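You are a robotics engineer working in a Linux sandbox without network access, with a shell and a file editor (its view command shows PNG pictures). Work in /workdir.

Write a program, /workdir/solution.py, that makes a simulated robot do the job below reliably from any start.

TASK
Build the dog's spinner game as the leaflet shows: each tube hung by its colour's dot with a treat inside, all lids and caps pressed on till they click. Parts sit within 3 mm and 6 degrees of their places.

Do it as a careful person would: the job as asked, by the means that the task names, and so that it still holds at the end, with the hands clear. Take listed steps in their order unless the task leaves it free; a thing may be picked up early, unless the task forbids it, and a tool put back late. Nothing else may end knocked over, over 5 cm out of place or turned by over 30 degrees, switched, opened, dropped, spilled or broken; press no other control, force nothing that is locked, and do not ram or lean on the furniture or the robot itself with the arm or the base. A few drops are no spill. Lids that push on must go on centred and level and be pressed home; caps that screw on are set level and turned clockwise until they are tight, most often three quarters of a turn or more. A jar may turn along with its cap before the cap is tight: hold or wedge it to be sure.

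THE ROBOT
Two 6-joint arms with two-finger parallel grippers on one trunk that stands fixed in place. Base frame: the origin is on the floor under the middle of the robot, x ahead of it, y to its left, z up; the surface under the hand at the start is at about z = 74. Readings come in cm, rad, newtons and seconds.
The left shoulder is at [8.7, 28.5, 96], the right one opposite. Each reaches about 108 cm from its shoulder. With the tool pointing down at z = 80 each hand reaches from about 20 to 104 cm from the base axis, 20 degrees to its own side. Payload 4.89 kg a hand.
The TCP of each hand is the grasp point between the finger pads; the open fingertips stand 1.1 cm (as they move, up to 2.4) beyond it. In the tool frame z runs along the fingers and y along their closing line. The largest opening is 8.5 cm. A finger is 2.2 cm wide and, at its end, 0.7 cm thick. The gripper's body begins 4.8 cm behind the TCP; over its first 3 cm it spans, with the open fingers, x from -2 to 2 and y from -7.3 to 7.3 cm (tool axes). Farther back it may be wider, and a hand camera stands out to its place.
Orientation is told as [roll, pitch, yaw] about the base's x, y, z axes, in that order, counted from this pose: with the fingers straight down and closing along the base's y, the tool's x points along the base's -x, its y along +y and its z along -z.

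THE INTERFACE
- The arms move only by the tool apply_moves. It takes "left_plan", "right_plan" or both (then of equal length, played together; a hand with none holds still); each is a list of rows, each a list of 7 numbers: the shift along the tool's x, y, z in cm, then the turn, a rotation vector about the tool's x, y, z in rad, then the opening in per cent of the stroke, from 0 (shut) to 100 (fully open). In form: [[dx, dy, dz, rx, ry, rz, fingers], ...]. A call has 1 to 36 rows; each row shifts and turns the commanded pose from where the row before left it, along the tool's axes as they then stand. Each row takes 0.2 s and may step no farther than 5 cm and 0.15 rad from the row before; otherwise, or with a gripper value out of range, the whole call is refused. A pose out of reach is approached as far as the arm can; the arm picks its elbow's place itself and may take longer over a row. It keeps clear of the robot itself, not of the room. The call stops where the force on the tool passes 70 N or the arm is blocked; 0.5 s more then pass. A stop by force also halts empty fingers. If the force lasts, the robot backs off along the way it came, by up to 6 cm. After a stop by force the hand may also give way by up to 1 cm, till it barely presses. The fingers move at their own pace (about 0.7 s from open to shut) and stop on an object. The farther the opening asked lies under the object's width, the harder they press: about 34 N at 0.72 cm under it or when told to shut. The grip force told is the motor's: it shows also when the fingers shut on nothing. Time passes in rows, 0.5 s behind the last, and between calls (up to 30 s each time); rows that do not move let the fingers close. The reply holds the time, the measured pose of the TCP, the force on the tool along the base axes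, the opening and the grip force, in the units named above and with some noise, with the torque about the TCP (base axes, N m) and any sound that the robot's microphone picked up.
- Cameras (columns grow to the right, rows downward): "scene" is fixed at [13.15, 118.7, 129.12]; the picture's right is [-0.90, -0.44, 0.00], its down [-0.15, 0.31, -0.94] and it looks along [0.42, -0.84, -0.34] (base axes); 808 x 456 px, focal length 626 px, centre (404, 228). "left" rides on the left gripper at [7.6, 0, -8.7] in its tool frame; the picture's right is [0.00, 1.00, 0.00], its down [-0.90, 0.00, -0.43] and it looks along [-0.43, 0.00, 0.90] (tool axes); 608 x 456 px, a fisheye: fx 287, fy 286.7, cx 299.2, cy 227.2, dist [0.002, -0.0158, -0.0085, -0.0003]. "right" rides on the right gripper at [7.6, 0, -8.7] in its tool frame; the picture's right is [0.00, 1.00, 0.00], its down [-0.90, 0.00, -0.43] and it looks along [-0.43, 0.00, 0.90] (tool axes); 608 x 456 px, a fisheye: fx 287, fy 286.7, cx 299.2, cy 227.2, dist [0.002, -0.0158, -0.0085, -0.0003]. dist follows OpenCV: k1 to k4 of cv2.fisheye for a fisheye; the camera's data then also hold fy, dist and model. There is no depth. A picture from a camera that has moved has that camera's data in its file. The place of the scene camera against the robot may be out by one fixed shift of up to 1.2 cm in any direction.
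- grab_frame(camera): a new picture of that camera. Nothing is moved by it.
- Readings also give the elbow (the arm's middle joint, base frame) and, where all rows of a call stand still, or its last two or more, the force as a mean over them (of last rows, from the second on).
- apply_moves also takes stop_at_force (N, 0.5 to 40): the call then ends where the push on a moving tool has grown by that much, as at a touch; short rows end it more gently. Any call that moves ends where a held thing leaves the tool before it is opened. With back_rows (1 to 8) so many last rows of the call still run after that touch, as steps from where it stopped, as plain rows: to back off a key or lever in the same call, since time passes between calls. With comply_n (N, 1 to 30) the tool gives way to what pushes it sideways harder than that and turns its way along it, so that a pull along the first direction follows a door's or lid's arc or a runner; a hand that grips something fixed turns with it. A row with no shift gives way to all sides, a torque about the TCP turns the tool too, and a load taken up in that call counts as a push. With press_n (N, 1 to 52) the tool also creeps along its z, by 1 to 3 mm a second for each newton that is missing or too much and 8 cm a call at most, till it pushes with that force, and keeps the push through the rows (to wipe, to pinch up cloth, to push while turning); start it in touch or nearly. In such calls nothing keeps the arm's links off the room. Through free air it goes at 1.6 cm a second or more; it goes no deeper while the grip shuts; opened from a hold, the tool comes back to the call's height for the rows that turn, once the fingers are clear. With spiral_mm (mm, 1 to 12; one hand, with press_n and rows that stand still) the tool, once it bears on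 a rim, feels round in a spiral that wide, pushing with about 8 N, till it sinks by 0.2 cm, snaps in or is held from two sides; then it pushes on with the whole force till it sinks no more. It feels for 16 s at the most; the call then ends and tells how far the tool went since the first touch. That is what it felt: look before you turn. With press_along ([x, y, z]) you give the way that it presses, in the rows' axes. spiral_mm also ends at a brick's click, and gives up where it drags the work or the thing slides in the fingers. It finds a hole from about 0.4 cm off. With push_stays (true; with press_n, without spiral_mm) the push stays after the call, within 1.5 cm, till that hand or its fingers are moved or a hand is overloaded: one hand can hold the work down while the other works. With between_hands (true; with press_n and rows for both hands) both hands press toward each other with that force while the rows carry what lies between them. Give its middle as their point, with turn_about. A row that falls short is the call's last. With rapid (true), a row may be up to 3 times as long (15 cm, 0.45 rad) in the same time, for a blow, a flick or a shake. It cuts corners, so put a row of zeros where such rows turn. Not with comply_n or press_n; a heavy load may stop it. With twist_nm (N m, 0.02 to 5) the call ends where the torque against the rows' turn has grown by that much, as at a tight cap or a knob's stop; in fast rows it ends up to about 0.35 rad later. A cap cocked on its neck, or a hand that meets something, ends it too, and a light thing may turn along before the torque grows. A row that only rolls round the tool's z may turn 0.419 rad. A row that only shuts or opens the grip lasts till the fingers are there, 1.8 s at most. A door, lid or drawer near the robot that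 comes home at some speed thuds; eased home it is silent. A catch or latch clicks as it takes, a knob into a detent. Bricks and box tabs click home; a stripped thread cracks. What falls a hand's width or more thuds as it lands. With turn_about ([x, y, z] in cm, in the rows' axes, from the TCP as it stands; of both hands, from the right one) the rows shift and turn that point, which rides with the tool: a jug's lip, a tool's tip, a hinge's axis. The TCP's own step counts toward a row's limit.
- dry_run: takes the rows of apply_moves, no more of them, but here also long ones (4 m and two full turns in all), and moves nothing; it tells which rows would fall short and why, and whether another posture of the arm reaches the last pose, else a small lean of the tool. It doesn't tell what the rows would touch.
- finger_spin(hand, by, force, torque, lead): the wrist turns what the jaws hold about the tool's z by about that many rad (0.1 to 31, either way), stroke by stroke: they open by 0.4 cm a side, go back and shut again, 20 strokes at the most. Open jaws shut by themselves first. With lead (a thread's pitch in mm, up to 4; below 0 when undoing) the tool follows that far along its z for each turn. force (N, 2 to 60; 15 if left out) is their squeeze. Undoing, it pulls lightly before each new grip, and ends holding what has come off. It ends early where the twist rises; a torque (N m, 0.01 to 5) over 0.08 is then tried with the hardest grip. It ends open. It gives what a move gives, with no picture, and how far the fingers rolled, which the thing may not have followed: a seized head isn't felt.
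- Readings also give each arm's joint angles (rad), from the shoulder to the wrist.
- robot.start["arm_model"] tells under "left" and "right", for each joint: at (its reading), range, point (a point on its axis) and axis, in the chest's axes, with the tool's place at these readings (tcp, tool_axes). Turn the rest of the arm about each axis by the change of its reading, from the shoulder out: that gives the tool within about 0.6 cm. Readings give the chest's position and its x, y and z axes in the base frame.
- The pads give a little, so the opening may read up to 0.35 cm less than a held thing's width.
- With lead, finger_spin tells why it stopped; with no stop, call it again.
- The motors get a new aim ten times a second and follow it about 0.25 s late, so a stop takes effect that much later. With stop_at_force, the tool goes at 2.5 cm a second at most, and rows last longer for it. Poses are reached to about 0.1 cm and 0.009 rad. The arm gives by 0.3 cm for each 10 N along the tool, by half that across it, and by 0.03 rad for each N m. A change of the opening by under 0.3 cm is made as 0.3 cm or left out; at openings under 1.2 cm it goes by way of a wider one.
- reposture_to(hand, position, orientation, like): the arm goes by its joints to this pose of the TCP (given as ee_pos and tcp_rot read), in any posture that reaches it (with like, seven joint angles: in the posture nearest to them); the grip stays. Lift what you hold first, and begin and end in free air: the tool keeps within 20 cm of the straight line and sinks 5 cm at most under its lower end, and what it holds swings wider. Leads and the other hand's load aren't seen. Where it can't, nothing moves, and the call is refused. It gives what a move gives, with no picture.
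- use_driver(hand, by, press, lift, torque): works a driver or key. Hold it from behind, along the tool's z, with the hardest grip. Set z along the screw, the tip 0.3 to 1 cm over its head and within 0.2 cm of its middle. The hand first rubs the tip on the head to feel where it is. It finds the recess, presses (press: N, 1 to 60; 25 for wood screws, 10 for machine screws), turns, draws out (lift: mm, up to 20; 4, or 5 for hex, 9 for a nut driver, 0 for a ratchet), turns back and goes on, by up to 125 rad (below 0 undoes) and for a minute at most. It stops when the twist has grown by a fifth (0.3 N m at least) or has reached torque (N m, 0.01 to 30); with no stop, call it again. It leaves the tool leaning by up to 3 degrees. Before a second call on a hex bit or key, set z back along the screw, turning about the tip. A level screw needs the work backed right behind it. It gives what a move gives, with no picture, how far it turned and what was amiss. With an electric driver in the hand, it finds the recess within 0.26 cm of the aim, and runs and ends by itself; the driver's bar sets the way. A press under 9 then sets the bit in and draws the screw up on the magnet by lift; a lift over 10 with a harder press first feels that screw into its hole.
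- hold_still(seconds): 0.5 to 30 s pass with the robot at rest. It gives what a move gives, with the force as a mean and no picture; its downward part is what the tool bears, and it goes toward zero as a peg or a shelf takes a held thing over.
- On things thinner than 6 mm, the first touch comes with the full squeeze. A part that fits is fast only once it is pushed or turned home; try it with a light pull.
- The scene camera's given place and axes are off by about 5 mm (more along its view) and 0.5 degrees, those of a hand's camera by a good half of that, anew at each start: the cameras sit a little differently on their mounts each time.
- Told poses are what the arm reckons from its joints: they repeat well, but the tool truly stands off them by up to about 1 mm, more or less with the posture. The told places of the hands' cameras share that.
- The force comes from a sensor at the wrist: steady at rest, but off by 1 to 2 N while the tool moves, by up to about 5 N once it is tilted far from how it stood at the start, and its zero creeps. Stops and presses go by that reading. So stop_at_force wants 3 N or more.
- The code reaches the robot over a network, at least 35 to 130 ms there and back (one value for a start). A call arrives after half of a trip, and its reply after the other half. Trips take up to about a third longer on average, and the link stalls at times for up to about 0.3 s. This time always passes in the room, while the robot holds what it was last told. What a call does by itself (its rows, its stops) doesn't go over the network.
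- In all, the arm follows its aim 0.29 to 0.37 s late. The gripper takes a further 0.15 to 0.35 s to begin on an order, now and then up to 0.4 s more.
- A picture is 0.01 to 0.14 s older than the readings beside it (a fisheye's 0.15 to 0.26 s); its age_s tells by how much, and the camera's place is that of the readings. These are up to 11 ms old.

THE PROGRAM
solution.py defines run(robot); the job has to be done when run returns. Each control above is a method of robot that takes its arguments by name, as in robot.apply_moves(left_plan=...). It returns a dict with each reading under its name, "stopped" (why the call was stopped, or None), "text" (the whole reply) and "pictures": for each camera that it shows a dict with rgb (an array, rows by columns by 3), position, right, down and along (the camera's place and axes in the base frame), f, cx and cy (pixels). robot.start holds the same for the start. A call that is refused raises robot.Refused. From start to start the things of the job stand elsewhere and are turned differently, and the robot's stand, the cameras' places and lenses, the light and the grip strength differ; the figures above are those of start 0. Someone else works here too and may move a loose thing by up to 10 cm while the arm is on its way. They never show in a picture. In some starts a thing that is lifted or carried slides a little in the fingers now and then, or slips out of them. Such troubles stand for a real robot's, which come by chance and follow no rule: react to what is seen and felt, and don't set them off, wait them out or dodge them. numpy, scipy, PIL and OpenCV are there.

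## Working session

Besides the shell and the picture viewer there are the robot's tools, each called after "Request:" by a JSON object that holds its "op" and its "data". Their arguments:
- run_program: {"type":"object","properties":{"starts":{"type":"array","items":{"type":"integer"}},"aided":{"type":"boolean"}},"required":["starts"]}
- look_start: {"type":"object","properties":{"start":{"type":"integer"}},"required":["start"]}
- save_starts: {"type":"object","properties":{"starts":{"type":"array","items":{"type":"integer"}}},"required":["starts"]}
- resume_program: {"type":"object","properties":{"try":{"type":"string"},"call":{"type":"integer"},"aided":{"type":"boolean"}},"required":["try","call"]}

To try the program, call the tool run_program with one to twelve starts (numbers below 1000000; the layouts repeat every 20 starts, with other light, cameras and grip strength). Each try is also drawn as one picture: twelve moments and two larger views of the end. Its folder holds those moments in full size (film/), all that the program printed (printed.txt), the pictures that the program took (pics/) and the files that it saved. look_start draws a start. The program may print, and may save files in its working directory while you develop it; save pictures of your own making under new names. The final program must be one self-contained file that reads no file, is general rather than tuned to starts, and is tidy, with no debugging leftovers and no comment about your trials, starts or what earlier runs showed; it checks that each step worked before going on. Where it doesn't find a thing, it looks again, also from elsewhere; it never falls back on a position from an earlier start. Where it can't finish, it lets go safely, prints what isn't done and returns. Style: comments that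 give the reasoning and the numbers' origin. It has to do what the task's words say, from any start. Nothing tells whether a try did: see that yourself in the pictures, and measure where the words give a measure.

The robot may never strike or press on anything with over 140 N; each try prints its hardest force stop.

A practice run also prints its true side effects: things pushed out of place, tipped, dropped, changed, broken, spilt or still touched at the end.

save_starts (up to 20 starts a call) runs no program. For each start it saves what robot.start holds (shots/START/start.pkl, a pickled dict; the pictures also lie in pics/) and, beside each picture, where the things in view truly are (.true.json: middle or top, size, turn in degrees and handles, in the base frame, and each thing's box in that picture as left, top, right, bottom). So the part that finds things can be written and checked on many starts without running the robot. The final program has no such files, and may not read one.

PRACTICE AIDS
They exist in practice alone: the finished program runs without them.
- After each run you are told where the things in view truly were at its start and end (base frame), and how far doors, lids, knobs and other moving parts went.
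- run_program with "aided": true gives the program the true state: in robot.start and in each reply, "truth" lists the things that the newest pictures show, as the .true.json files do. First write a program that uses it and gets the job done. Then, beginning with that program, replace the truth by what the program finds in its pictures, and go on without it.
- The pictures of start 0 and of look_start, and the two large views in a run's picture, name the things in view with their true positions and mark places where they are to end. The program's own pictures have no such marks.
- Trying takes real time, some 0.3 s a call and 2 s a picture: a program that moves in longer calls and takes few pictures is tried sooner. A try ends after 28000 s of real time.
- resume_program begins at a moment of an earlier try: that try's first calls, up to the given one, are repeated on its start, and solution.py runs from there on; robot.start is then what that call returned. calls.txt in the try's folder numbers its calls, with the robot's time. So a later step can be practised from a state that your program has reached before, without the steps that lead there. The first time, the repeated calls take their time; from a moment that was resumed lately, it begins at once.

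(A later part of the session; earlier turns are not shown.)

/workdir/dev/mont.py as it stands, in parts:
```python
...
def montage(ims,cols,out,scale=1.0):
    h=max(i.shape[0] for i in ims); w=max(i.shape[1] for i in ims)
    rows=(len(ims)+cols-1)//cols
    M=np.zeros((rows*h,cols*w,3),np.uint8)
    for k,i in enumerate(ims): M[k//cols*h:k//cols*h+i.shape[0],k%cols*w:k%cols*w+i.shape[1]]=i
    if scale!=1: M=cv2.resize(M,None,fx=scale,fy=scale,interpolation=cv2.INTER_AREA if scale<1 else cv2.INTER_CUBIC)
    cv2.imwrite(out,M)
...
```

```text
truly, at the start (base frame, cm): spinner board middle [70.9, -8.6, 75.3], turned -91.0 degrees; forked post middle [69.8, -51.2, 79.6], turned 109.0 degrees; forked post middle [56.7, -41.2, 79.6], turned 151.0 degrees; forked post middle [75.6, -45.1, 79.6], turned 149.0 degrees; forked post middle [85.3, -32.9, 79.6], turned 5.0 degrees; red tube middle [63.2, -33.7, 78.6], turned 82.0 degrees; treat ball middle [53.1, -5.5, 75.1], turned 35.0 degrees; yellow tube middle [74.4, -31.7, 78.6], turned -73.0 degrees; treat ball middle [47.5, 2.9, 75.1], turned -49.0 degrees; blue tube middle [52.2, -29.4, 78.6], turned 30.0 degrees; treat ball middle [82.0, -20.7, 75.1], turned -33.0 degrees; post cap middle [83.2, 11.6, 74.8], turned 127.0 degrees; post cap middle [71.0, 13.7, 74.8], turned -134.0 degrees; post cap middle [51.4, 9.5, 74.8], turned 53.0 degrees; post cap middle [59.4, 14.0, 74.8], turned -74.0 degrees; tube lid middle [55.3, 20.8, 74.7], turned -28.0 degrees
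truly, at the end (base frame, cm): spinner board middle [70.9, -8.6, 75.3], turned -91.0 degrees; forked post middle [69.8, -51.2, 79.6], turned 109.0 degrees; forked post middle [56.7, -41.2, 79.6], turned 151.0 degrees; forked post middle [75.6, -45.1, 79.6], turned 149.0 degrees; forked post middle [85.3, -32.9, 79.6], turned 5.0 degrees; red tube middle [63.2, -33.7, 78.6], turned 82.0 degrees; treat ball middle [53.1, -5.5, 75.1], turned 35.0 degrees; yellow tube middle [74.4, -31.7, 78.6], turned -73.0 degrees; treat ball middle [47.5, 2.9, 75.1], turned -49.0 degrees; blue tube middle [52.2, -29.4, 78.6], turned 30.0 degrees; treat ball middle [82.0, -20.7, 75.1], turned -33.0 degrees; post cap middle [83.2, 11.6, 74.8], turned 127.0 degrees; post cap middle [71.0, 13.7, 74.8], turned -134.0 degrees; post cap middle [51.4, 9.5, 74.8], turned 53.0 degrees; post cap middle [59.4, 14.0, 74.8], turned -74.0 degrees; tube lid middle [55.3, 20.8, 74.7], turned -28.0 degrees
1.4 [ 67.58  32.68 104.94] F [0.5, 0.1, -0.3] op 8.51 0.0 
3.5 [ 47.91  48.02 105.02] F [0.1, 0.0, 0.1] op 8.51 0.1 
4.5 [ 68.   -24.71 104.94] F [-0.4, 0.2, -0.5] op 8.51 0.1 
6.7 [ 47.95 -47.96 105.07] F [0.1, 0.5, -0.5] op 8.51 0.2 
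8.1 [ 47.95  42.05 105.04] F [0.1, -0.1, -0.3] op 8.51 0.1 
10.2 [ 64.07  41.98 104.9 ] F [0.2, -0.3, -0.2] op 8.51 0.1 
12.1 [ 79.98  42.03 105.03] F [-0.2, -0.2, -0.5] op 8.51 0.0 
14.7 [ 79.97  12.98 104.99] F [0.5, 0.0, -0.1] op 8.51 0.1 
16.6 [ 64.02  12.98 104.98] F [-0.2, 0.1, 0.2] op 8.51 0.0 
18.7 [ 48.04  13.   104.95] F [-0.2, -0.3, -0.3] op 8.51 0.1 
21.7 [68.92 -5.62 91.  ] F [0.1, -0.7, -0.5] op 8.51 0.1 
24.8 [68.92 -5.59 91.02] F [0.3, -0.1, -0.2] op 8.51 0.2 
27.9 [68.91 -5.6  91.01] F [0.2, 0.4, 0.7] op 8.51 0.0 
31.0 [66.96 -5.57 91.09] F [1.3, 1.8, 0.8] op 8.51 0.0 
34.6 [ 47.83  47.93 104.92] F [0.0, -0.1, -0.1] op 8.51 0.0 
36.0 [ 47.92 -42.05 105.06] F [-0.2, -0.4, 0.0] op 8.51 0.0 
38.1 [ 64.07 -41.95 104.95] F [-0.4, 0.2, -0.4] op 8.51 0.1 
40.0 [ 79.99 -41.93 105.06] F [-0.1, 0.0, -0.2] op 8.51 0.2 
42.7 [ 79.99 -13.02 104.96] F [0.1, 0.1, -0.2] op 8.51 0.1 
44.5 [ 63.99 -13.04 104.98] F [-0.2, 0.1, 0.1] op 8.51 0.0 
46.4 [ 47.95 -12.97 104.97] F [0.1, 0.2, 0.1] op 8.51 0.1 
49.5 [ 68.97 -11.6   90.99] F [-0.3, 0.2, 0.1] op 8.51 0.1 
52.5 [ 68.88 -11.61  91.  ] F [-0.2, 0.2, -0.4] op 8.51 0.1 
55.6 [ 68.84 -11.59  91.01] F [-0.4, 0.0, -0.4] op 8.51 0.0 
58.7 [ 66.91 -11.63  90.99] F [0.0, -0.1, -0.1] op 8.51 0.0 
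61.6 [ 47.88 -47.94 104.97] F [-0.5, 0.5, -0.4] op 8.51 0.1

start 18: the program ran to its end; ended at 65 s after 46 calls; force stops 0; side effects: none; picture: runs/009_start18/film.png
truly, at the start (base frame, cm): spinner board middle [56.0, 8.3, 75.3], turned -88.0 degrees; forked post middle [62.1, -23.7, 79.6], turned -106.0 degrees; forked post middle [64.4, -30.2, 79.6], turned 78.0 degrees; forked post middle [68.3, 1.5, 79.6], turned 101.0 degrees; forked post middle [45.7, -25.7, 79.6], turned 13.0 degrees; red tube middle [62.7, -17.3, 78.6], turned 13.0 degrees; treat ball middle [38.6, 4.2, 75.1], turned 127.0 degrees; yellow tube middle [71.9, -11.4, 78.6], turned 81.0 degrees; treat ball middle [70.9, 20.3, 75.1], turned -19.0 degrees; blue tube middle [41.7, -14.6, 78.6], turned -73.0 degrees; treat ball middle [39.5, -6.3, 75.1], turned 43.0 degrees; post cap middle [72.3, 28.4, 74.8], turned -24.0 degrees; post cap middle [72.3, 36.0, 74.8], turned 35.0 degrees; post cap middle [58.0, 31.8, 74.8], turned -83.0 degrees; post cap middle [50.7, 38.0, 74.8], turned 134.0 degrees; tube lid middle [41.7, 46.8, 74.7], turned 55.0 degrees
truly, at the end (base frame, cm): spinner board middle [56.0, 8.3, 75.3], turned -88.0 degrees; forked post middle [62.1, -23.7, 79.6], turned -106.0 degrees; forked post middle [64.4, -30.2, 79.6], turned 78.0 degrees; forked post middle [68.3, 1.5, 79.6], turned 101.0 degrees; forked post middle [45.7, -25.7, 79.6], turned 13.0 degrees; red tube middle [62.7, -17.3, 78.6], turned 13.0 degrees; treat ball middle [38.6, 4.2, 75.1], turned 127.0 degrees; yellow tube middle [71.9, -11.4, 78.6], turned 81.0 degrees; treat ball middle [70.9, 20.3, 75.1], turned -19.0 degrees; blue tube middle [41.7, -14.6, 78.6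], turned -73.0 degrees; treat ball middle [39.5, -6.3, 75.1], turned 43.0 degrees; post cap middle [72.3, 28.4, 74.8], turned -24.0 degrees; post cap middle [72.3, 36.0, 74.8], turned 35.0 degrees; post cap middle [58.0, 31.8, 74.8], turned -83.0 degrees; post cap middle [50.7, 38.0, 74.8], turned 134.0 degrees; tube lid middle [41.7, 46.8, 74.7], turned 55.0 degrees
1.7 [ 58.71  43.55 105.02] F [0.0, -0.6, 0.2] op 8.53 0.1 
3.0 [ 47.95  48.01 105.  ] F [0.3, -0.5, 0.6] op 8.53 0.0 
4.0 [ 55.62  -6.89 105.01] F [0.8, -0.5, -0.5] op 8.53 0.0 
6.9 [ 47.92 -48.06 105.  ] F [0.8, -0.3, 0.0] op 8.53 0.3 
8.5 [ 47.98  42.02 105.04] F [0.0, 0.0, 0.6] op 8.53 0.1 
10.7 [ 63.95  41.88 104.91] F [-0.2, -0.3, 0.5] op 8.53 0.0 
12.9 [ 80.05  41.92 104.96] F [0.1, -1.2, -0.4] op 8.53 0.1 
15.7 [ 80.03  13.05 105.12] F [0.1, -0.6, 0.1] op 8.53 0.0 
17.9 [ 63.97  13.   105.01] F [0.8, -0.3, 0.0] op 8.53 0.2 
19.9 [ 48.04  12.99 104.99] F [0.0, -0.4, -0.1] op 8.53 0.1 
23.1 [53.99 11.25 91.  ] F [0.0, -0.6, 0.3] op 8.53 0.0 
26.3 [53.97 11.25 91.01] F [0.3, -0.5, 1.0] op 8.53 0.1 
29.5 [53.99 11.3  91.01] F [-0.2, -0.2, 0.1] op 8.53 0.1 
32.7 [52.05 11.31 91.05] F [0.1, -1.5, -0.2] op 8.53 0.1 
35.5 [ 47.86  48.05 104.8 ] F [0.1, -0.5, 0.3] op 8.53 0.1 
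37.1 [ 47.98 -42.1  104.98] F [0.7, -1.0, 0.2] op 8.53 0.1 
39.3 [ 63.94 -42.04 104.94] F [0.8, -0.5, 0.3] op 8.53 0.0 
41.5 [ 80.05 -42.04 104.97] F [0.8, 0.6, -0.3] op 8.53 0.0 
44.3 [ 79.93 -12.99 105.01] F [0.7, 0.3, -0.4] op 8.53 0.0 
46.3 [ 64.01 -12.96 105.08] F [0.4, 0.3, -0.8] op 8.53 0.0 
48.5 [ 48.08 -12.95 105.03] F [0.4, 0.7, 0.0] op 8.53 0.1 
51.7 [53.98  5.3  91.02] F [1.3, 0.1, -0.9] op 8.53 0.0 
54.9 [53.97  5.29 91.04] F [0.7, -0.4, 0.0] op 8.53 0.0 
58.1 [53.96  5.29 91.04] F [0.8, 0.0, -0.2] op 8.53 0.0 
61.3 [52.05  5.3  91.02] F [0.9, 0.2, 0.1] op 8.53 0.1 
64.9 [ 47.98 -47.85 105.18] F [0.5, 0.6, -0.8] op 8.53 0.1

start 19: the program ran to its end; ended at 65 s after 46 calls; force stops 0; side effects: none; picture: runs/009_start19/film.png
truly, at the start (base frame, cm): spinner board middle [65.2, -9.9, 75.3], turned 92.0 degrees; forked post middle [78.5, -24.1, 79.6], turned -81.0 degrees; forked post middle [77.8, -29.7, 79.6], turned -127.0 degrees; forked post middle [46.3, -23.0, 79.6], turned 49.0 degrees; forked post middle [68.8, -44.3, 79.6], turned 2.0 degrees; red tube middle [54.9, -33.4, 78.6], turned 2.0 degrees; treat ball middle [42.2, -11.3, 75.1], turned 6.0 degrees; yellow tube middle [69.0, -35.5, 78.6], turned -52.0 degrees; treat ball middle [76.0, -13.7, 75.1], turned 9.0 degrees; blue tube middle [43.7, -34.1, 78.6], turned 15.0 degrees; treat ball middle [45.2, -4.0, 75.1], turned 41.0 degrees; post cap middle [72.2, 12.5, 74.8], turned -145.0 degrees; post cap middle [73.0, 21.9, 74.8], turned 59.0 degrees; post cap middle [46.0, 7.5, 74.8], turned -109.0 degrees; post cap middle [55.6, 12.3, 74.8], turned -69.0 degrees; tube lid middle [50.2, 29.1, 74.7], turned -138.0 degrees
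truly, at the end (base frame, cm): spinner board middle [65.2, -9.9, 75.3], turned 92.0 degrees; forked post middle [78.5, -24.1, 79.6], turned -81.0 degrees; forked post middle [77.8, -29.7, 79.6], turned -127.0 degrees; forked post middle [46.3, -23.0, 79.6], turned 49.0 degrees; forked post middle [68.8, -44.3, 79.6], turned 2.0 degrees; red tube middle [54.9, -33.4, 78.6], turned 2.0 degrees; treat ball middle [42.2, -11.3, 75.1], turned 6.0 degrees; yellow tube middle [69.0, -35.5, 78.6], turned -52.0 degrees; treat ball middle [76.0, -13.7, 75.1], turned 9.0 degrees; blue tube middle [43.7, -34.1, 78.6], turned 15.0 degrees; treat ball middle [45.2, -4.0, 75.1], turned 41.0 degrees; post cap middle [72.2, 12.5, 74.8], turned -145.0 degrees; post cap middle [73.0, 21.9, 74.8], turned 59.0 degrees; post cap middle [46.0, 7.5, 74.8], turned -109.0 degrees; post cap middle [55.6, 12.3, 74.8], turned -69.0 degrees; tube lid middle [50.2, 29.1, 74.7], turned -138.0 degrees
1.7 [ 66.5   18.67 104.97] F [0.7, 0.0, -0.4] op 8.53 0.1 
4.2 [ 47.9   48.03 105.01] F [0.0, 0.2, -0.1] op 8.53 0.1 
5.2 [ 63.65 -33.73 104.97] F [0.3, 0.5, -0.8] op 8.53 0.0 
7.1 [ 48.01 -47.94 105.01] F [0.6, -0.2, -0.3] op 8.53 0.1 
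8.7 [ 48.03  42.03 105.01] F [-0.2, 0.2, 0.0] op 8.53 0.1 
10.7 [ 63.98  42.02 104.92] F [-0.2, 0.1, 0.0] op 8.53 0.0 
12.9 [ 79.96  41.99 105.  ] F [-0.4, 0.3, -0.2] op 8.53 0.1 
15.7 [ 80.06  13.01 105.03] F [0.1, 0.2, -0.2] op 8.53 0.0 
17.9 [ 63.99  13.03 104.99] F [0.5, 0.1, 0.1] op 8.53 0.1 
20.0 [ 48.04  12.99 104.98] F [0.8, -0.2, 0.1] op 8.53 0.0 
23.2 [63.18 -6.88 90.97] F [0.3, 0.0, -0.4] op 8.53 0.1 
26.4 [63.18 -6.87 90.98] F [0.0, -0.2, -0.3] op 8.53 0.1 
29.6 [63.21 -6.9  90.95] F [0.4, 0.2, 0.0] op 8.53 0.0 
32.8 [61.19 -6.93 91.03] F [2.6, 0.9, -1.8] op 8.53 0.0 
36.6 [ 47.94  48.01 104.77] F [0.5, -0.2, -0.1] op 8.53 0.1 
38.2 [ 47.95 -42.04 105.03] F [0.4, 0.2, -0.7] op 8.53 0.1 
40.4 [ 64.07 -41.97 104.96] F [-0.2, 0.1, -0.2] op 8.53 0.0 
42.5 [ 79.97 -42.   105.04] F [0.2, 0.3, -1.2] op 8.53 0.1 
45.3 [ 79.92 -13.06 105.03] F [-0.3, 0.3, -0.3] op 8.53 0.1 
47.3 [ 64.03 -12.98 104.95] F [0.1, 0.5, -0.5] op 8.53 0.1 
49.5 [ 47.96 -12.99 104.93] F [-0.1, 0.6, -0.3] op 8.53 0.0 
52.7 [ 63.21 -12.89  91.04] F [-0.2, 0.4, -0.2] op 8.53 0.0 
55.9 [ 63.19 -12.88  91.05] F [-0.3, 0.0, -0.7] op 8.53 0.0 
59.1 [ 63.2  -12.84  90.94] F [-0.2, -0.1, -0.4] op 8.53 0.0 
62.4 [ 61.2  -12.96  90.98] F [1.0, -1.1, 0.7] op 8.53 0.1 
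65.2 [ 48.1  -47.94 105.04] F [0.3, 0.5, -0.1] op 8.53 0.0
```

```bash
cd /workdir; ls runs; df -h . | tail -1
```

```text
002_start14
003_start0
004_start0
005_start0
006_start0
007_start0
008_start0
009_start1
009_start11
009_start12
009_start14
009_start16
009_start18
009_start19
009_start2
009_start3
009_start5
009_start8
009_start9
/dev/vda        252G  2.0G   80G   3% /
```

```bash
cd /workdir && ls -la . dev runs v | head -120
```

```text
.:
total 44
drwxr-xr-x  8 agent agent 4096 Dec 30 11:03 .
drwxr-xr-x 22 root  root  4096 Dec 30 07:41 ..
drwxr-xr-x  2 agent agent 4096 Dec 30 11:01 dev
drwxr-xr-x  2 agent agent 4096 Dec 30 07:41 pics
drwxr-xr-x 21 agent agent 4096 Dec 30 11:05 runs
drwxr-xr-x 22 agent agent 4096 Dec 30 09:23 shots
-rw-r--r--  1 agent agent 2877 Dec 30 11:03 solution.py
drwxr-xr-x  3 agent agent 4096 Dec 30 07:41 start0
-rw-r--r--  1 agent agent  489 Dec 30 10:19 tool_mont.py
drwxr-xr-x  2 agent agent 4096 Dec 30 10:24 v

dev:
total 36
drwxr-xr-x 2 agent agent 4096 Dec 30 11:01 .
drwxr-xr-x 8 agent agent 4096 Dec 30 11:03 ..
-rw-r--r-- 1 agent agent 2533 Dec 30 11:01 col.py
-rw-r--r-- 1 agent agent 2111 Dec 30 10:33 explib.py
-rw-r--r-- 1 agent agent 1354 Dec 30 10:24 m1.py
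-rw-r--r-- 1 agent agent 1884 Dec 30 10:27 m2.py
-rw-r--r-- 1 agent agent  772 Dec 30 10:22 mont.py
-rw-r--r-- 1 agent agent  639 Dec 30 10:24 top.py
-rw-r--r-- 1 agent agent 3231 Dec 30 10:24 v0.py

runs:
total 84
drwxr-xr-x 21 agent agent 4096 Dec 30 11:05 .
drwxr-xr-x  8 agent agent 4096 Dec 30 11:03 ..
drwxr-xr-x  3 agent agent 4096 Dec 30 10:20 002_start14
drwxr-xr-x  4 agent agent 4096 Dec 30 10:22 003_start0
drwxr-xr-x  4 agent agent 4096 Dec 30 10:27 004_start0
drwxr-xr-x  4 agent agent 4096 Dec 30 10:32 005_start0
drwxr-xr-x  4 agent agent 4096 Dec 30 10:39 006_start0
drwxr-xr-x  4 agent agent 4096 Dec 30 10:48 007_start0
drwxr-xr-x  4 agent agent 4096 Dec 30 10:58 008_start0
drwxr-xr-x  4 agent agent 4096 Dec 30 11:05 009_start1
drwxr-xr-x  4 agent agent 4096 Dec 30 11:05 009_start11
drwxr-xr-x  4 agent agent 4096 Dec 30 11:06 009_start12
drwxr-xr-x  4 agent agent 4096 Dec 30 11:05 009_start14
drwxr-xr-x  4 agent agent 4096 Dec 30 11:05 009_start16
drwxr-xr-x  4 agent agent 4096 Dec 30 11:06 009_start18
drwxr-xr-x  4 agent agent 4096 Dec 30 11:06 009_start19
drwxr-xr-x  4 agent agent 4096 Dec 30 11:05 009_start2
drwxr-xr-x  4 agent agent 4096 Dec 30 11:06 009_start3
drwxr-xr-x  4 agent agent 4096 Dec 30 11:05 009_start5
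drwxr-xr-x  4 agent agent 4096 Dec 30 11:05 009_start8
drwxr-xr-x  4 agent agent 4096 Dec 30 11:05 009_start9

v:
total 18300
drwxr-xr-x 2 agent agent    4096 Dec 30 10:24 .
drwxr-xr-x 8 agent agent    4096 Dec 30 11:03 ..
-rw-r--r-- 1 agent agent 1291514 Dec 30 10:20 a.png
-rw-r--r-- 1 agent agent 1507204 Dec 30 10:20 b.png
-rw-r--r-- 1 agent agent 1385952 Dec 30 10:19 leaf0.png
-rw-r--r-- 1 agent agent  369503 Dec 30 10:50 m.png
-rw-r--r-- 1 agent agent 2502722 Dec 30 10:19 scene0.png
-rw-r--r-- 1 agent agent 2443483 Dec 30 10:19 scene1.png
-rw-r--r-- 1 agent agent 2412663 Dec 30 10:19 scene2.png
-rw-r--r-- 1 agent agent 2353367 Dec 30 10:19 scene3.png
-rw-r--r-- 1 agent agent 2498837 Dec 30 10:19 scene4.png
-rw-r--r-- 1 agent agent 1939939 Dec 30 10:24 top.png
```

```bash
cd /workdir && cat dev/explib.py dev/v0.py dev/m1.py dev/m2.py dev/mont.py dev/col.py dev/top.py; cat solution.py
```

```text
import numpy as np, pickle, time
from scipy.spatial.transform import Rotation as Rot
R0=np.diag([-1.,1,-1])
def Rrpy(r): return Rot.from_euler('xyz',r).as_matrix()@R0
def tool(yaw=0,lean=0):
    return Rot.from_euler('z',yaw,degrees=True).as_matrix()@Rot.from_euler('y',-lean,degrees=True).as_matrix()@R0
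KNOWN=('t:','left_','right_','chest','left joints','right joints')
def extra(r): return [l for l in r['text'].split('\n') if not l.startswith(KNOWN)],[k for k in r if not k.startswith(('left','right','chest')) and k not in('t','text','stopped','truth','pictures')]
class X:
    def __init__(s,robot):
        s.r=robot; s.last=robot.start; s.log=[]; s.grip={'left':100,'right':100}
    def pose(s,h): return np.array(s.last[h+'_ee_pos']),Rrpy(s.last[h+'_tcp_rot'])
    def go(s,h,p=None,R=None,g=None,step=4.,dp=None,tail=0,verbose=False,**kw):
        p0,Ra=s.pose(h)
        if dp is not None: p=p0+np.array(dp)
        p=p0 if p is None else np.array(p,float); R=Ra if R is None else R
        if g is not None: s.grip[h]=g
        rv=Rot.from_matrix(Ra.T@R).as_rotvec()
        n=int(max(1,np.ceil(np.linalg.norm(p-p0)/step),np.ceil(np.linalg.norm(rv)/.14)))
        rows=[];Rc=Ra
        for i in range(n):
            rows.append([*map(float,Rc.T@(p-p0)/n),*map(float,rv/n),s.grip[h]]); Rc=Rc@Rot.from_rotvec(rv/n).as_matrix()
        rows+=[[0,0,0,0,0,0,s.grip[h]]]*tail
        for i in range(0,len(rows),36):
            t=time.time()
            s.last=s.r.apply_moves(**{h+'_plan':rows[i:i+36]},**kw)
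            if s.last['stopped']: break
        q,Rq=s.pose(h)
        print(s.last['t'],q,'F',s.last[h+'_ft_force'],'op',s.last[h+'_opening'],s.last[h+'_grip_force'],[l[:230] for l in extra(s.last)[0]] or '')
        if verbose: print(s.last['text'])
        return s.last
    def snap(s,c,tag=''):
        r=s.r.grab_frame(camera=c)
        d={k:v for k,v in r.items() if k!='pictures'}
        s.log.append(dict(tag=tag,cam=c,pic=dict(r['pictures'][c]),reply=d,last={k:v for k,v in s.last.items() if k!='pictures'}))
        return r
    def save(s): pickle.dump(s.log,open('log.pkl','wb'))
import numpy as np, cv2, pickle
from scipy.spatial.transform import Rotation as Rot
from scipy.optimize import least_squares
from scipy.ndimage import map_coordinates
class Cam:
    def __init__(s,pic,corr=np.zeros(6)):
        s.pic=pic; s.rgb=pic['rgb']
        R=np.array([pic['right'],pic['down'],pic['along']],float); u,_,vt=np.linalg.svd(R); s.R0=u@vt; s.p0=np.array(pic['position'],float)
        s.f=np.array([pic['f'],pic.get('fy',pic['f'])]); s.c=np.array([pic['cx'],pic['cy']]); s.k=pic.get('dist'); s.fish=pic.get('model')=='fisheye'
        s.set(corr)
    def set(s,corr):
        s.p=s.p0+s.R0.T@corr[:3]; s.R=Rot.from_rotvec(corr[3:6]).as_matrix()@s.R0; return s
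    def proj(s,X):
        Y=(np.asarray(X,float)-s.p)@s.R.T
        if not s.fish: return Y[...,:2]/Y[...,2:]*s.f+s.c
        r=np.hypot(Y[...,0],Y[...,1])+1e-12; t=np.arctan2(r,Y[...,2]); t2=np.minimum(t,1.5)**2;k=s.k
        d=t*(1+t2*(k[0]+t2*(k[1]+t2*(k[2]+t2*k[3]))))
        return Y[...,:2]*(d/r)[...,None]*s.f+s.c
    def ray(s,uv):
        q=(np.asarray(uv,float)-s.c)/s.f
        if not s.fish: v=np.concatenate([q,np.ones_like(q[...,:1])],-1); return v@s.R/np.linalg.norm(v,axis=-1,keepdims=True)
        d=np.linalg.norm(q,axis=-1)+1e-12; t=d.copy(); k=s.k
        for _ in range(20):
            t2=np.minimum(t,1.4)**2; t=d/(1+t2*(k[0]+t2*(k[1]+t2*(k[2]+t2*k[3]))))
        return np.concatenate([q*(np.sin(t)/d)[...,None],np.cos(t)[...,None]],-1)@s.R
    def on(s,uv,z):
        r=s.ray(uv); return s.p+r*((z-s.p[2])/r[...,2])[...,None]
    def plane(s,o,a,b,ra,rb,res):
        A,B=np.meshgrid(np.arange(*ra,res),np.arange(*rb,res))
        uv=s.proj(np.array(o)+A[...,None]*np.array(a)+B[...,None]*np.array(b)).astype(np.float32)
        return cv2.remap(s.rgb,uv[...,0],uv[...,1],cv2.INTER_CUBIC)
def edges(cam,P,T,w):
    uv=cam.proj(P); t=cam.proj(P+.01*T)-uv; t/=np.linalg.norm(t,axis=1,keepdims=True); n=np.c_[-t[:,1],t[:,0]]
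    s=np.arange(-w-1,w+1.01,.25)
    q=uv[:,None]+s[None,:,None]*n[:,None]
    im=cv2.GaussianBlur(cam.rgb.astype(np.float32),(0,0),.7)
    pr=np.stack([map_coordinates(im[...,c],[q[...,1],q[...,0]],order=3) for c in range(3)],-1)
    g=np.linalg.norm(pr[:,4:]-pr[:,:-4],axis=-1); ss=s[2:-2]
    i=np.clip((g*np.exp(-.5*(ss/w)**2)).argmax(1),1,len(ss)-2); a=np.arange(len(P))
    for _ in range(3): i=np.clip(i+(g[a,i+1]>g[a,i])*1-(g[a,i-1]>g[a,i])*1,1,len(ss)-2)
    l,m,r=g[a,i-1],g[a,i],g[a,i+1]
    off=ss[i]+.25*np.clip(.5*(l-r)/(l-2*m+r-1e-9),-1,1)
    ok=(m>6)&(uv[:,1]>3)&(np.linalg.norm(uv-cam.c,axis=1)<280)&((uv[:,1]<258)|((abs(uv[:,0]-300)<80)&(uv[:,1]<375)))
    return uv+off[:,None]*n,n,ok
def line(a,b,n):
    a=np.array(a,float);b=np.array(b,float);t=((np.arange(n)+.5)/n*.9+.05)[:,None]
    return a+t*(b-a),np.tile((b-a)/np.linalg.norm(b-a),(n,1))
def rect(cx,cy,hx,hy,z,nx,ny):
    c=[(cx-hx,cy-hy,z),(cx+hx,cy-hy,z),(cx+hx,cy+hy,z),(cx-hx,cy+hy,z)]
    return [line(c[i],c[(i+1)%4],[nx,ny][i%2]) for i in range(4)]
def circ(cx,cy,r,z,n):
    a=np.arange(n)*2*np.pi/n
    return np.c_[cx+r*np.cos(a),cy+r*np.sin(a),z+0*a],np.c_[-np.sin(a),np.cos(a),0*a]
def cat(L): return np.vstack([l[0] for l in L]),np.vstack([l[1] for l in L])
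def Rz(a): return Rot.from_euler('z',a).as_matrix()
from v0 import *
np.set_printoptions(precision=3,suppress=True,linewidth=150)
L=pickle.load(open('/workdir/runs/003_start0/log.pkl','rb'))
cams=[Cam(l['pic']) for l in L if l['tag']=='board']
c=cams[1]
for uv in [(166,165),(254,167),(349,172),(434,182),(207,111),(305,113),(401,124)]:
    print(Rz(np.radians(94))@(c.on(uv,76.6)-[72.8,5.4,76.6]))
def model(x):
    pitch,hx,hy,dy,r,bx,by,sy=x[10:18]
    E=rect(0,0,bx,by,0,30,14)
    for k in range(4): E+=rect((k-1.5)*pitch,sy,hx,hy,0,4,8)
    for k in range(3): E.append(circ((k-1)*pitch,dy,r,0,20))
    P,T=cat(E); R=Rz(x[3]); return P@R.T+x[:3],T@R.T
x=np.array([72.8,5.4,76.6,np.radians(-94),0,0,0,0,0,0,7.8,.95,2.15,-4.6,1.1,16,7,0])
for w in [7,5,3,2,1.5]:
    P,T=model(x); ob=[edges(c.set(x[4:10]),P,T,w) for c in cams]
    def res(x):
        P,T=model(x)
        return np.concatenate([(((c.set(x[4:10]).proj(P)-q)*n).sum(1))[ok] for c,(q,n,ok) in zip(cams,ob)])
    r=least_squares(res,x,loss='cauchy',f_scale=w/5,x_scale='jac'); x=r.x
    print(w,x,np.median(abs(r.fun)))
P,T=model(x)
for c,(q,n,ok) in zip(cams,ob):
    c.set(x[4:10])
    f=lambda d:((c.proj((P-x[:3])@Rz(d[3]).T+x[:3]+d[:3])-q)*n).sum(1)[ok]
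    r=least_squares(f,np.zeros(4),loss='cauchy',f_scale=.3); print(c.p0,r.x[:3],np.degrees(r.x[3]).round(2),np.median(abs(f(np.zeros(4)))).round(2),np.median(abs(r.fun)).round(2))
from v0 import *
from mont import montage
np.set_printoptions(precision=3,suppress=True,linewidth=150)
def model(x):
    E=rect(0,0,16,7,0,30,14)
    for k in range(4): E+=rect((k-1.5)*7.8,0,.93,2.13,0,4,8)
    for k in range(3): E.append(circ((k-1)*7.8,-4.6,1.19,0,20))
    P,T=cat(E); R=Rz(x[3]); return P@R.T+x[:3],T@R.T
def calib(cams):
    x=np.array([72.8,5.4,76.6,np.radians(-94),0,0,0,0,0,0])
    for w in [7,5,3,2,1.5]:
        P,T=model(x); ob=[edges(c.set(x[4:10]),P,T,w) for c in cams]
        def res(x):
            P,T=model(x)
            return np.concatenate([(((c.set(x[4:10]).proj(P)-q)*n).sum(1))[ok] for c,(q,n,ok) in zip(cams,ob)])
        r=least_squares(res,x,loss='cauchy',f_scale=w/5,x_scale='jac'); x=r.x
    print(x,np.median(abs(r.fun))); return x[4:10]
L3=pickle.load(open('/workdir/runs/003_start0/log.pkl','rb'));L=pickle.load(open('/workdir/runs/004_start0/log.pkl','rb'))
K={'right':calib([Cam(l['pic']) for l in L3 if l['tag']=='board']),'left':calib([Cam(l['pic']) for l in L if l['tag']=='board'])}
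def C(i): return Cam(L[i]['pic'],K[L[i]['cam']])
def grid(c,o,a,b,ra,rb,res=.0125):
    im=c.plane(o,a,b,ra,rb,res)[:,:,::-1].copy()
    for u in np.arange(np.ceil(ra[0]),ra[1]):
        for v in np.arange(np.ceil(rb[0]),rb[1]):
            cv2.drawMarker(im,(int(round((u-ra[0])/res)),int(round((v-rb[0])/res))),(255,0,255) if u or v else (0,255,255),cv2.MARKER_CROSS,7)
    return im
if __name__=='__main__':
    a=Rz(np.radians(-9))
    ims=[grid(C(12),np.array([57.2,-25.3,85.2])-.9*a[:,0],a[:,1],[0,0,-1],(-3,3),(-1,12),.0125),
     grid(C(15),[86,-20.9,83.2],[0,1,0],[0,0,-1],(-4.5,4.5),(-2,11),.0125)]
    t=[grid(C(14),[63.7,-17.1,83.2],[0,1,0],[1,0,0],(-3,3),(-3,3)),grid(C(13),[57.2,-25.3,85.2],a[:,1],a[:,0],(-3,3),(-3,3))]
    ims.append(np.vstack(t+[np.zeros((80,480,3),np.uint8)]))
    cv2.imwrite('/workdir/v/m.png',np.hstack(ims))
import sys,glob,cv2,numpy as np,pickle
def montage(ims,cols,out,scale=1.0):
    h=max(i.shape[0] for i in ims); w=max(i.shape[1] for i in ims)
    rows=(len(ims)+cols-1)//cols
    M=np.zeros((rows*h,cols*w,3),np.uint8)
    for k,i in enumerate(ims): M[k//cols*h:k//cols*h+i.shape[0],k%cols*w:k%cols*w+i.shape[1]]=i
    if scale!=1: M=cv2.resize(M,None,fx=scale,fy=scale,interpolation=cv2.INTER_AREA if scale<1 else cv2.INTER_CUBIC)
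    cv2.imwrite(out,M)
if __name__=='__main__':
    d=sys.argv[1]; cols=int(sys.argv[2]); sc=float(sys.argv[3]); ims=[]
    for n in sys.argv[4:]:
        f=sorted(glob.glob(f'{d}/pics/{int(n):03d}_*.png'))[0]; im=cv2.imread(f)
        cv2.putText(im,n,(4,20),0,.7,(0,255,255),2); ims.append(im)
    montage(ims,cols,'/workdir/v/m.png',sc)
from v0 import *
import json
np.set_printoptions(precision=2,suppress=True,linewidth=170)
S={}
for i in range(20):
    s=pickle.load(open(f'/workdir/shots/{i}/start.pkl','rb'))
    for h in ('left','right'):
        c=Cam(s['pictures'][h],np.array([0,0,-.3,0,0,0])); im=cv2.GaussianBlur(c.rgb.astype(np.float32),(0,0),.8)
        T=json.load(open(f'/workdir/shots/{i}/pics/000_{h}.true.json'))['things']
        b=[t for t in json.load(open(f'/workdir/shots/{i}/pics/000_scene.true.json'))['things']+T if 'board' in t['name']][0]
        X,Y=np.meshgrid(np.arange(-18,12)+b['centre'][0],np.arange(-45,35)+b['centre'][1]); 
        def px(P):
            uv=c.proj(np.reshape(P,(-1,3))); ok=(uv[:,1]>3)&(uv[:,1]<258)&(np.linalg.norm(uv-c.c,axis=1)<265); uv=np.round(uv[ok]).astype(int); return im[uv[:,1],uv[:,0]]
        p=px(np.stack([X,Y,0*X+74],-1)); sat=(p.max(1)-p.min(1))/p.max(1); p=p[sat<.25]; ref=np.median(p,0)
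        S.setdefault('ref',[]).append(ref[None]); S.setdefault('table',[]).append(p/ref)
        for t in T:
            C=np.array(t['centre']); n=t['name']; R=Rz(np.radians(t['yaw']))
            if 'board' in n:
                S.setdefault('boardwood',[]).append(px(C+np.array([[u,4,1.3] for u in range(-14,15,4)])@R.T)/ref)
                for k,nm in enumerate(['dotred','dotyellow','dotblue']): S.setdefault(nm,[]).append(px(C+R@[(k-1)*7.8,-4.6,1.3])/ref)
                continue
            if 'lid' in n: P=C+circ(0,0,1.85,.7,8)[0]
            elif 'tube' in n: P=C+np.array([[0,0,z] for z in (-3,-1,1,3,4.4)])
            elif 'forked' in n: P=C+np.array([[0,y,z] for z in (-4,-1,2,5.5) for y in (-1.2,1.2)])@R.T
            elif 'cap' in n: P=C+np.array([[0,y,.5] for y in (-1.4,0,1.4)])@R.T
            else: P=C[None]
            S.setdefault(n,[]).append(px(P)/ref)
for n,v in S.items():
    v=np.vstack(v)+1e-3; q=[3,15,50,85,97]
    print(f'{n:12s}',len(v),'ln r/g',np.percentile(np.log(v[:,0]/v[:,1]),q),'ln b/g',np.percentile(np.log(v[:,2]/v[:,1]),q),'max',np.percentile(v.max(1),q))
s=pickle.load(open('/workdir/shots/0/start.pkl','rb')); c=Cam(s['pictures']['scene'])
def onY(uv,y): r=c.ray(uv); return c.p+r*(y-c.p[1])/r[1]
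a=c.on((176,322),74); b=c.on((313,243),74); print('leaflet foot',a,b,'top',onY((94,169),a[1]),onY((252,128),b[1]),'corner',c.on((398,386),74))
s=pickle.load(open('/workdir/shots/9/start.pkl','rb')); c=Cam(s['pictures']['scene'])
a=c.on((1479-808,322),74); print('stand 2 foot',a,c.on((1258-808,249),74),'top',onY((1520-808,149),a[1]),'leaf',c.on((1248-808,247),74))
from v0 import *
from mont import montage
import json
ims=[]
for i in [1,5,13,14,17,18]:
    s=pickle.load(open(f'/workdir/shots/{i}/start.pkl','rb')); c=Cam(s['pictures']['scene'])
    im=c.plane([0,0,74],[0,-1,0],[-1,0,0],(-60,75),(-125,-25),.25)[:,:,::-1].copy()
    for x in range(30,125,10): cv2.line(im,(0,int((125-x)*4)),(12,int((125-x)*4)),(0,255,255)); cv2.putText(im,str(x),(14,int((125-x)*4)+4),0,.4,(0,255,255))
    for y in range(-70,60,10): cv2.line(im,(int((60-y)*4),390),(int((60-y)*4),400),(0,255,255)); cv2.putText(im,str(y),(int((60-y)*4)-10,386),0,.4,(0,255,255))
    ims.append(im)
montage(ims,3,'/workdir/v/top.png')
import numpy as np, pickle, time
from scipy.spatial.transform import Rotation as Rot
R0=np.diag([-1.,1,-1])
def Rrpy(r): return Rot.from_euler('xyz',r).as_matrix()@R0
def tool(yaw=0,lean=0):
    return Rot.from_euler('z',yaw,degrees=True).as_matrix()@Rot.from_euler('y',-lean,degrees=True).as_matrix()@R0
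KNOWN=('t:','left_','right_','chest','left joints','right joints')
def extra(r): return [l for l in r['text'].split('\n') if not l.startswith(KNOWN)],[k for k in r if not k.startswith(('left','right','chest')) and k not in('t','text','stopped','truth','pictures')]
class X:
    def __init__(s,robot):
        s.r=robot; s.last=robot.start; s.log=[]; s.grip={'left':100,'right':100}
    def pose(s,h): return np.array(s.last[h+'_ee_pos']),Rrpy(s.last[h+'_tcp_rot'])
    def go(s,h,p=None,R=None,g=None,step=4.,dp=None,tail=0,verbose=False,**kw):
        p0,Ra=s.pose(h)
        if dp is not None: p=p0+np.array(dp)
        p=p0 if p is None else np.array(p,float); R=Ra if R is None else R
        if g is not None: s.grip[h]=g
        rv=Rot.from_matrix(Ra.T@R).as_rotvec()
        n=int(max(1,np.ceil(np.linalg.norm(p-p0)/step),np.ceil(np.linalg.norm(rv)/.14)))
        rows=[];Rc=Ra
        for i in range(n):
            rows.append([*map(float,Rc.T@(p-p0)/n),*map(float,rv/n),s.grip[h]]); Rc=Rc@Rot.from_rotvec(rv/n).as_matrix()
        rows+=[[0,0,0,0,0,0,s.grip[h]]]*tail
        for i in range(0,len(rows),36):
            t=time.time()
            s.last=s.r.apply_moves(**{h+'_plan':rows[i:i+36]},**kw)
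            if s.last['stopped']: break
        q,Rq=s.pose(h)
        print(s.last['t'],q,'F',s.last[h+'_ft_force'],'op',s.last[h+'_opening'],s.last[h+'_grip_force'],[l[:230] for l in extra(s.last)[0]] or '')
        if verbose: print(s.last['text'])
        return s.last
    def snap(s,c,tag=''):
        r=s.r.grab_frame(camera=c)
        d={k:v for k,v in r.items() if k!='pictures'}
        s.log.append(dict(tag=tag,cam=c,pic=dict(r['pictures'][c]),reply=d,last={k:v for k,v in s.last.items() if k!='pictures'}))
        return r
    def save(s): pickle.dump(s.log,open('log.pkl','wb'))
def run(robot):
    x=X(robot)
    b=[t for t in robot.start['truth'] if 'board' in t['name']][0]['centre']
    for h,s in (('left',1),('right',-1)):
        p,_=x.pose(h); x.go(h,[p[0],p[1],105]); x.go(h,[48,s*48,105])
    for h,s in (('left',1),('right',-1)):
        for px,py in [(48,42),(64,42),(80,42),(80,13),(64,13),(48,13)]:
            x.go(h,[px,s*py,105],tool(0),tail=2); x.snap(h,'survey')
        cx=min(b[0]-2,76); cy=b[1]+s*3
        for d,z,yaw,lean in [((0,0),91,-75,0),((0,0),91,0,0),((0,0),91,75,0),((-2,0),91,0,28)]:
            x.go(h,[cx+d[0],cy+d[1],z],tool(yaw,lean),tail=2); x.snap(h,'board')
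        x.go(h,[48,s*48,105],tool(0))
    x.log.append(dict(start={k:v for k,v in robot.start.items() if k!='pictures'},tag='start'))
    x.save()
```

View /workdir/start0/pics/000_scene.png

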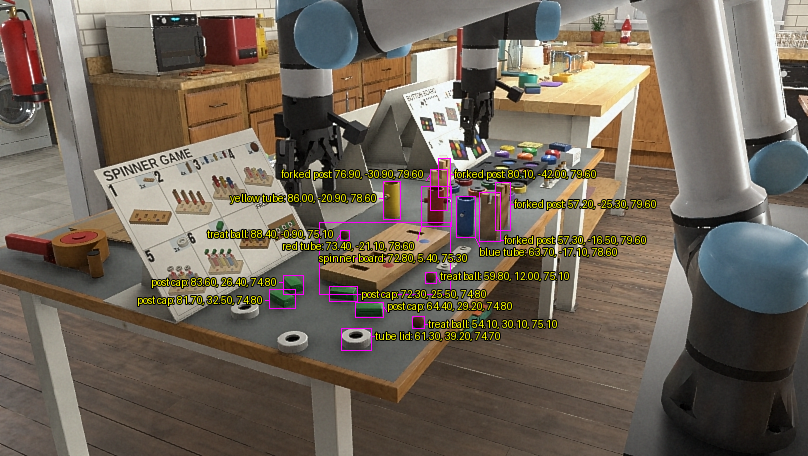

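```bash
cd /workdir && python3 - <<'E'
import pickle,sys,cv2
sys.path.insert(0,'dev')
from mont import montage
L=pickle.load(open('runs/009_start3/log.pkl','rb'))
montage([l['pic']['rgb'][:,:,::-1] for l in L[:-1]],5,'v/m.png',.62)
print({k:v for k,v in L[0]['pic'].items() if k!='rgb'})
print(L[-1]['start']['truth'][:3])
print(L[0]['last'].keys())
E
ls runs/009_start3; cat runs/009_start3/calls.txt | head -8
```

```text
{'position': array([ 40.34,  41.9 , 113.78]), 'right': array([-8.e-04,  1.e+00, -4.e-04]), 'down': array([9.036e-01, 8.000e-04, 4.284e-01]), 'along': array([ 4.284e-01, -1.000e-04, -9.036e-01]), 'f': 287.0, 'cx': 299.2, 'cy': 227.2, 'fy': 286.7, 'dist': array([ 0.002 , -0.0158, -0.0085, -0.0003]), 'model': 'fisheye', 'age_s': 0.182}
[{'name': 'spinner board', 'centre': [79.9, 9.3, 75.3], 'size': [32.0, 14.0, 2.6], 'yaw': -93.0, 'tilt': 0, 'foot_top_z': [74.0, 76.6]}, {'name': 'forked post', 'centre': [70.7, -30.2, 79.6], 'size': [1.8, 4.2, 11.2], 'yaw': 63.0, 'tilt': 0, 'foot_top_z': [74.0, 85.2]}, {'name': 'forked post', 'centre': [59.6, -20.7, 79.6], 'size': [1.8, 4.2, 11.2], 'yaw': -175.0, 'tilt': 0, 'foot_top_z': [74.0, 85.2]}]
dict_keys(['stopped', 'text', 't', 'left_ee_pos', 'left_tcp_rot', 'left_ft_force', 'left_mean force', 'left_moment', 'left_opening', 'left_grip_force', 'left_joint angles', 'left_elbow', 'right_ee_pos', 'right_tcp_rot', 'right_ft_force', 'right_mean force', 'right_moment', 'right_opening', 'right_grip_force', 'right_joint angles', 'right_elbow', "left joints allow a turn about the tool's z of", 'chest position', 'chest axes', 'truth'])
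calls.txt
film
film.png
log.pkl
pics
printed.txt
solution.py
1 1.5 s apply_moves
2 3.0 s apply_moves
3 3.8 s apply_moves
4 6.1 s apply_moves
5 7.6 s apply_moves
6 7.7 s grab_frame
7 9.6 s apply_moves
8 9.7 s grab_frame
```

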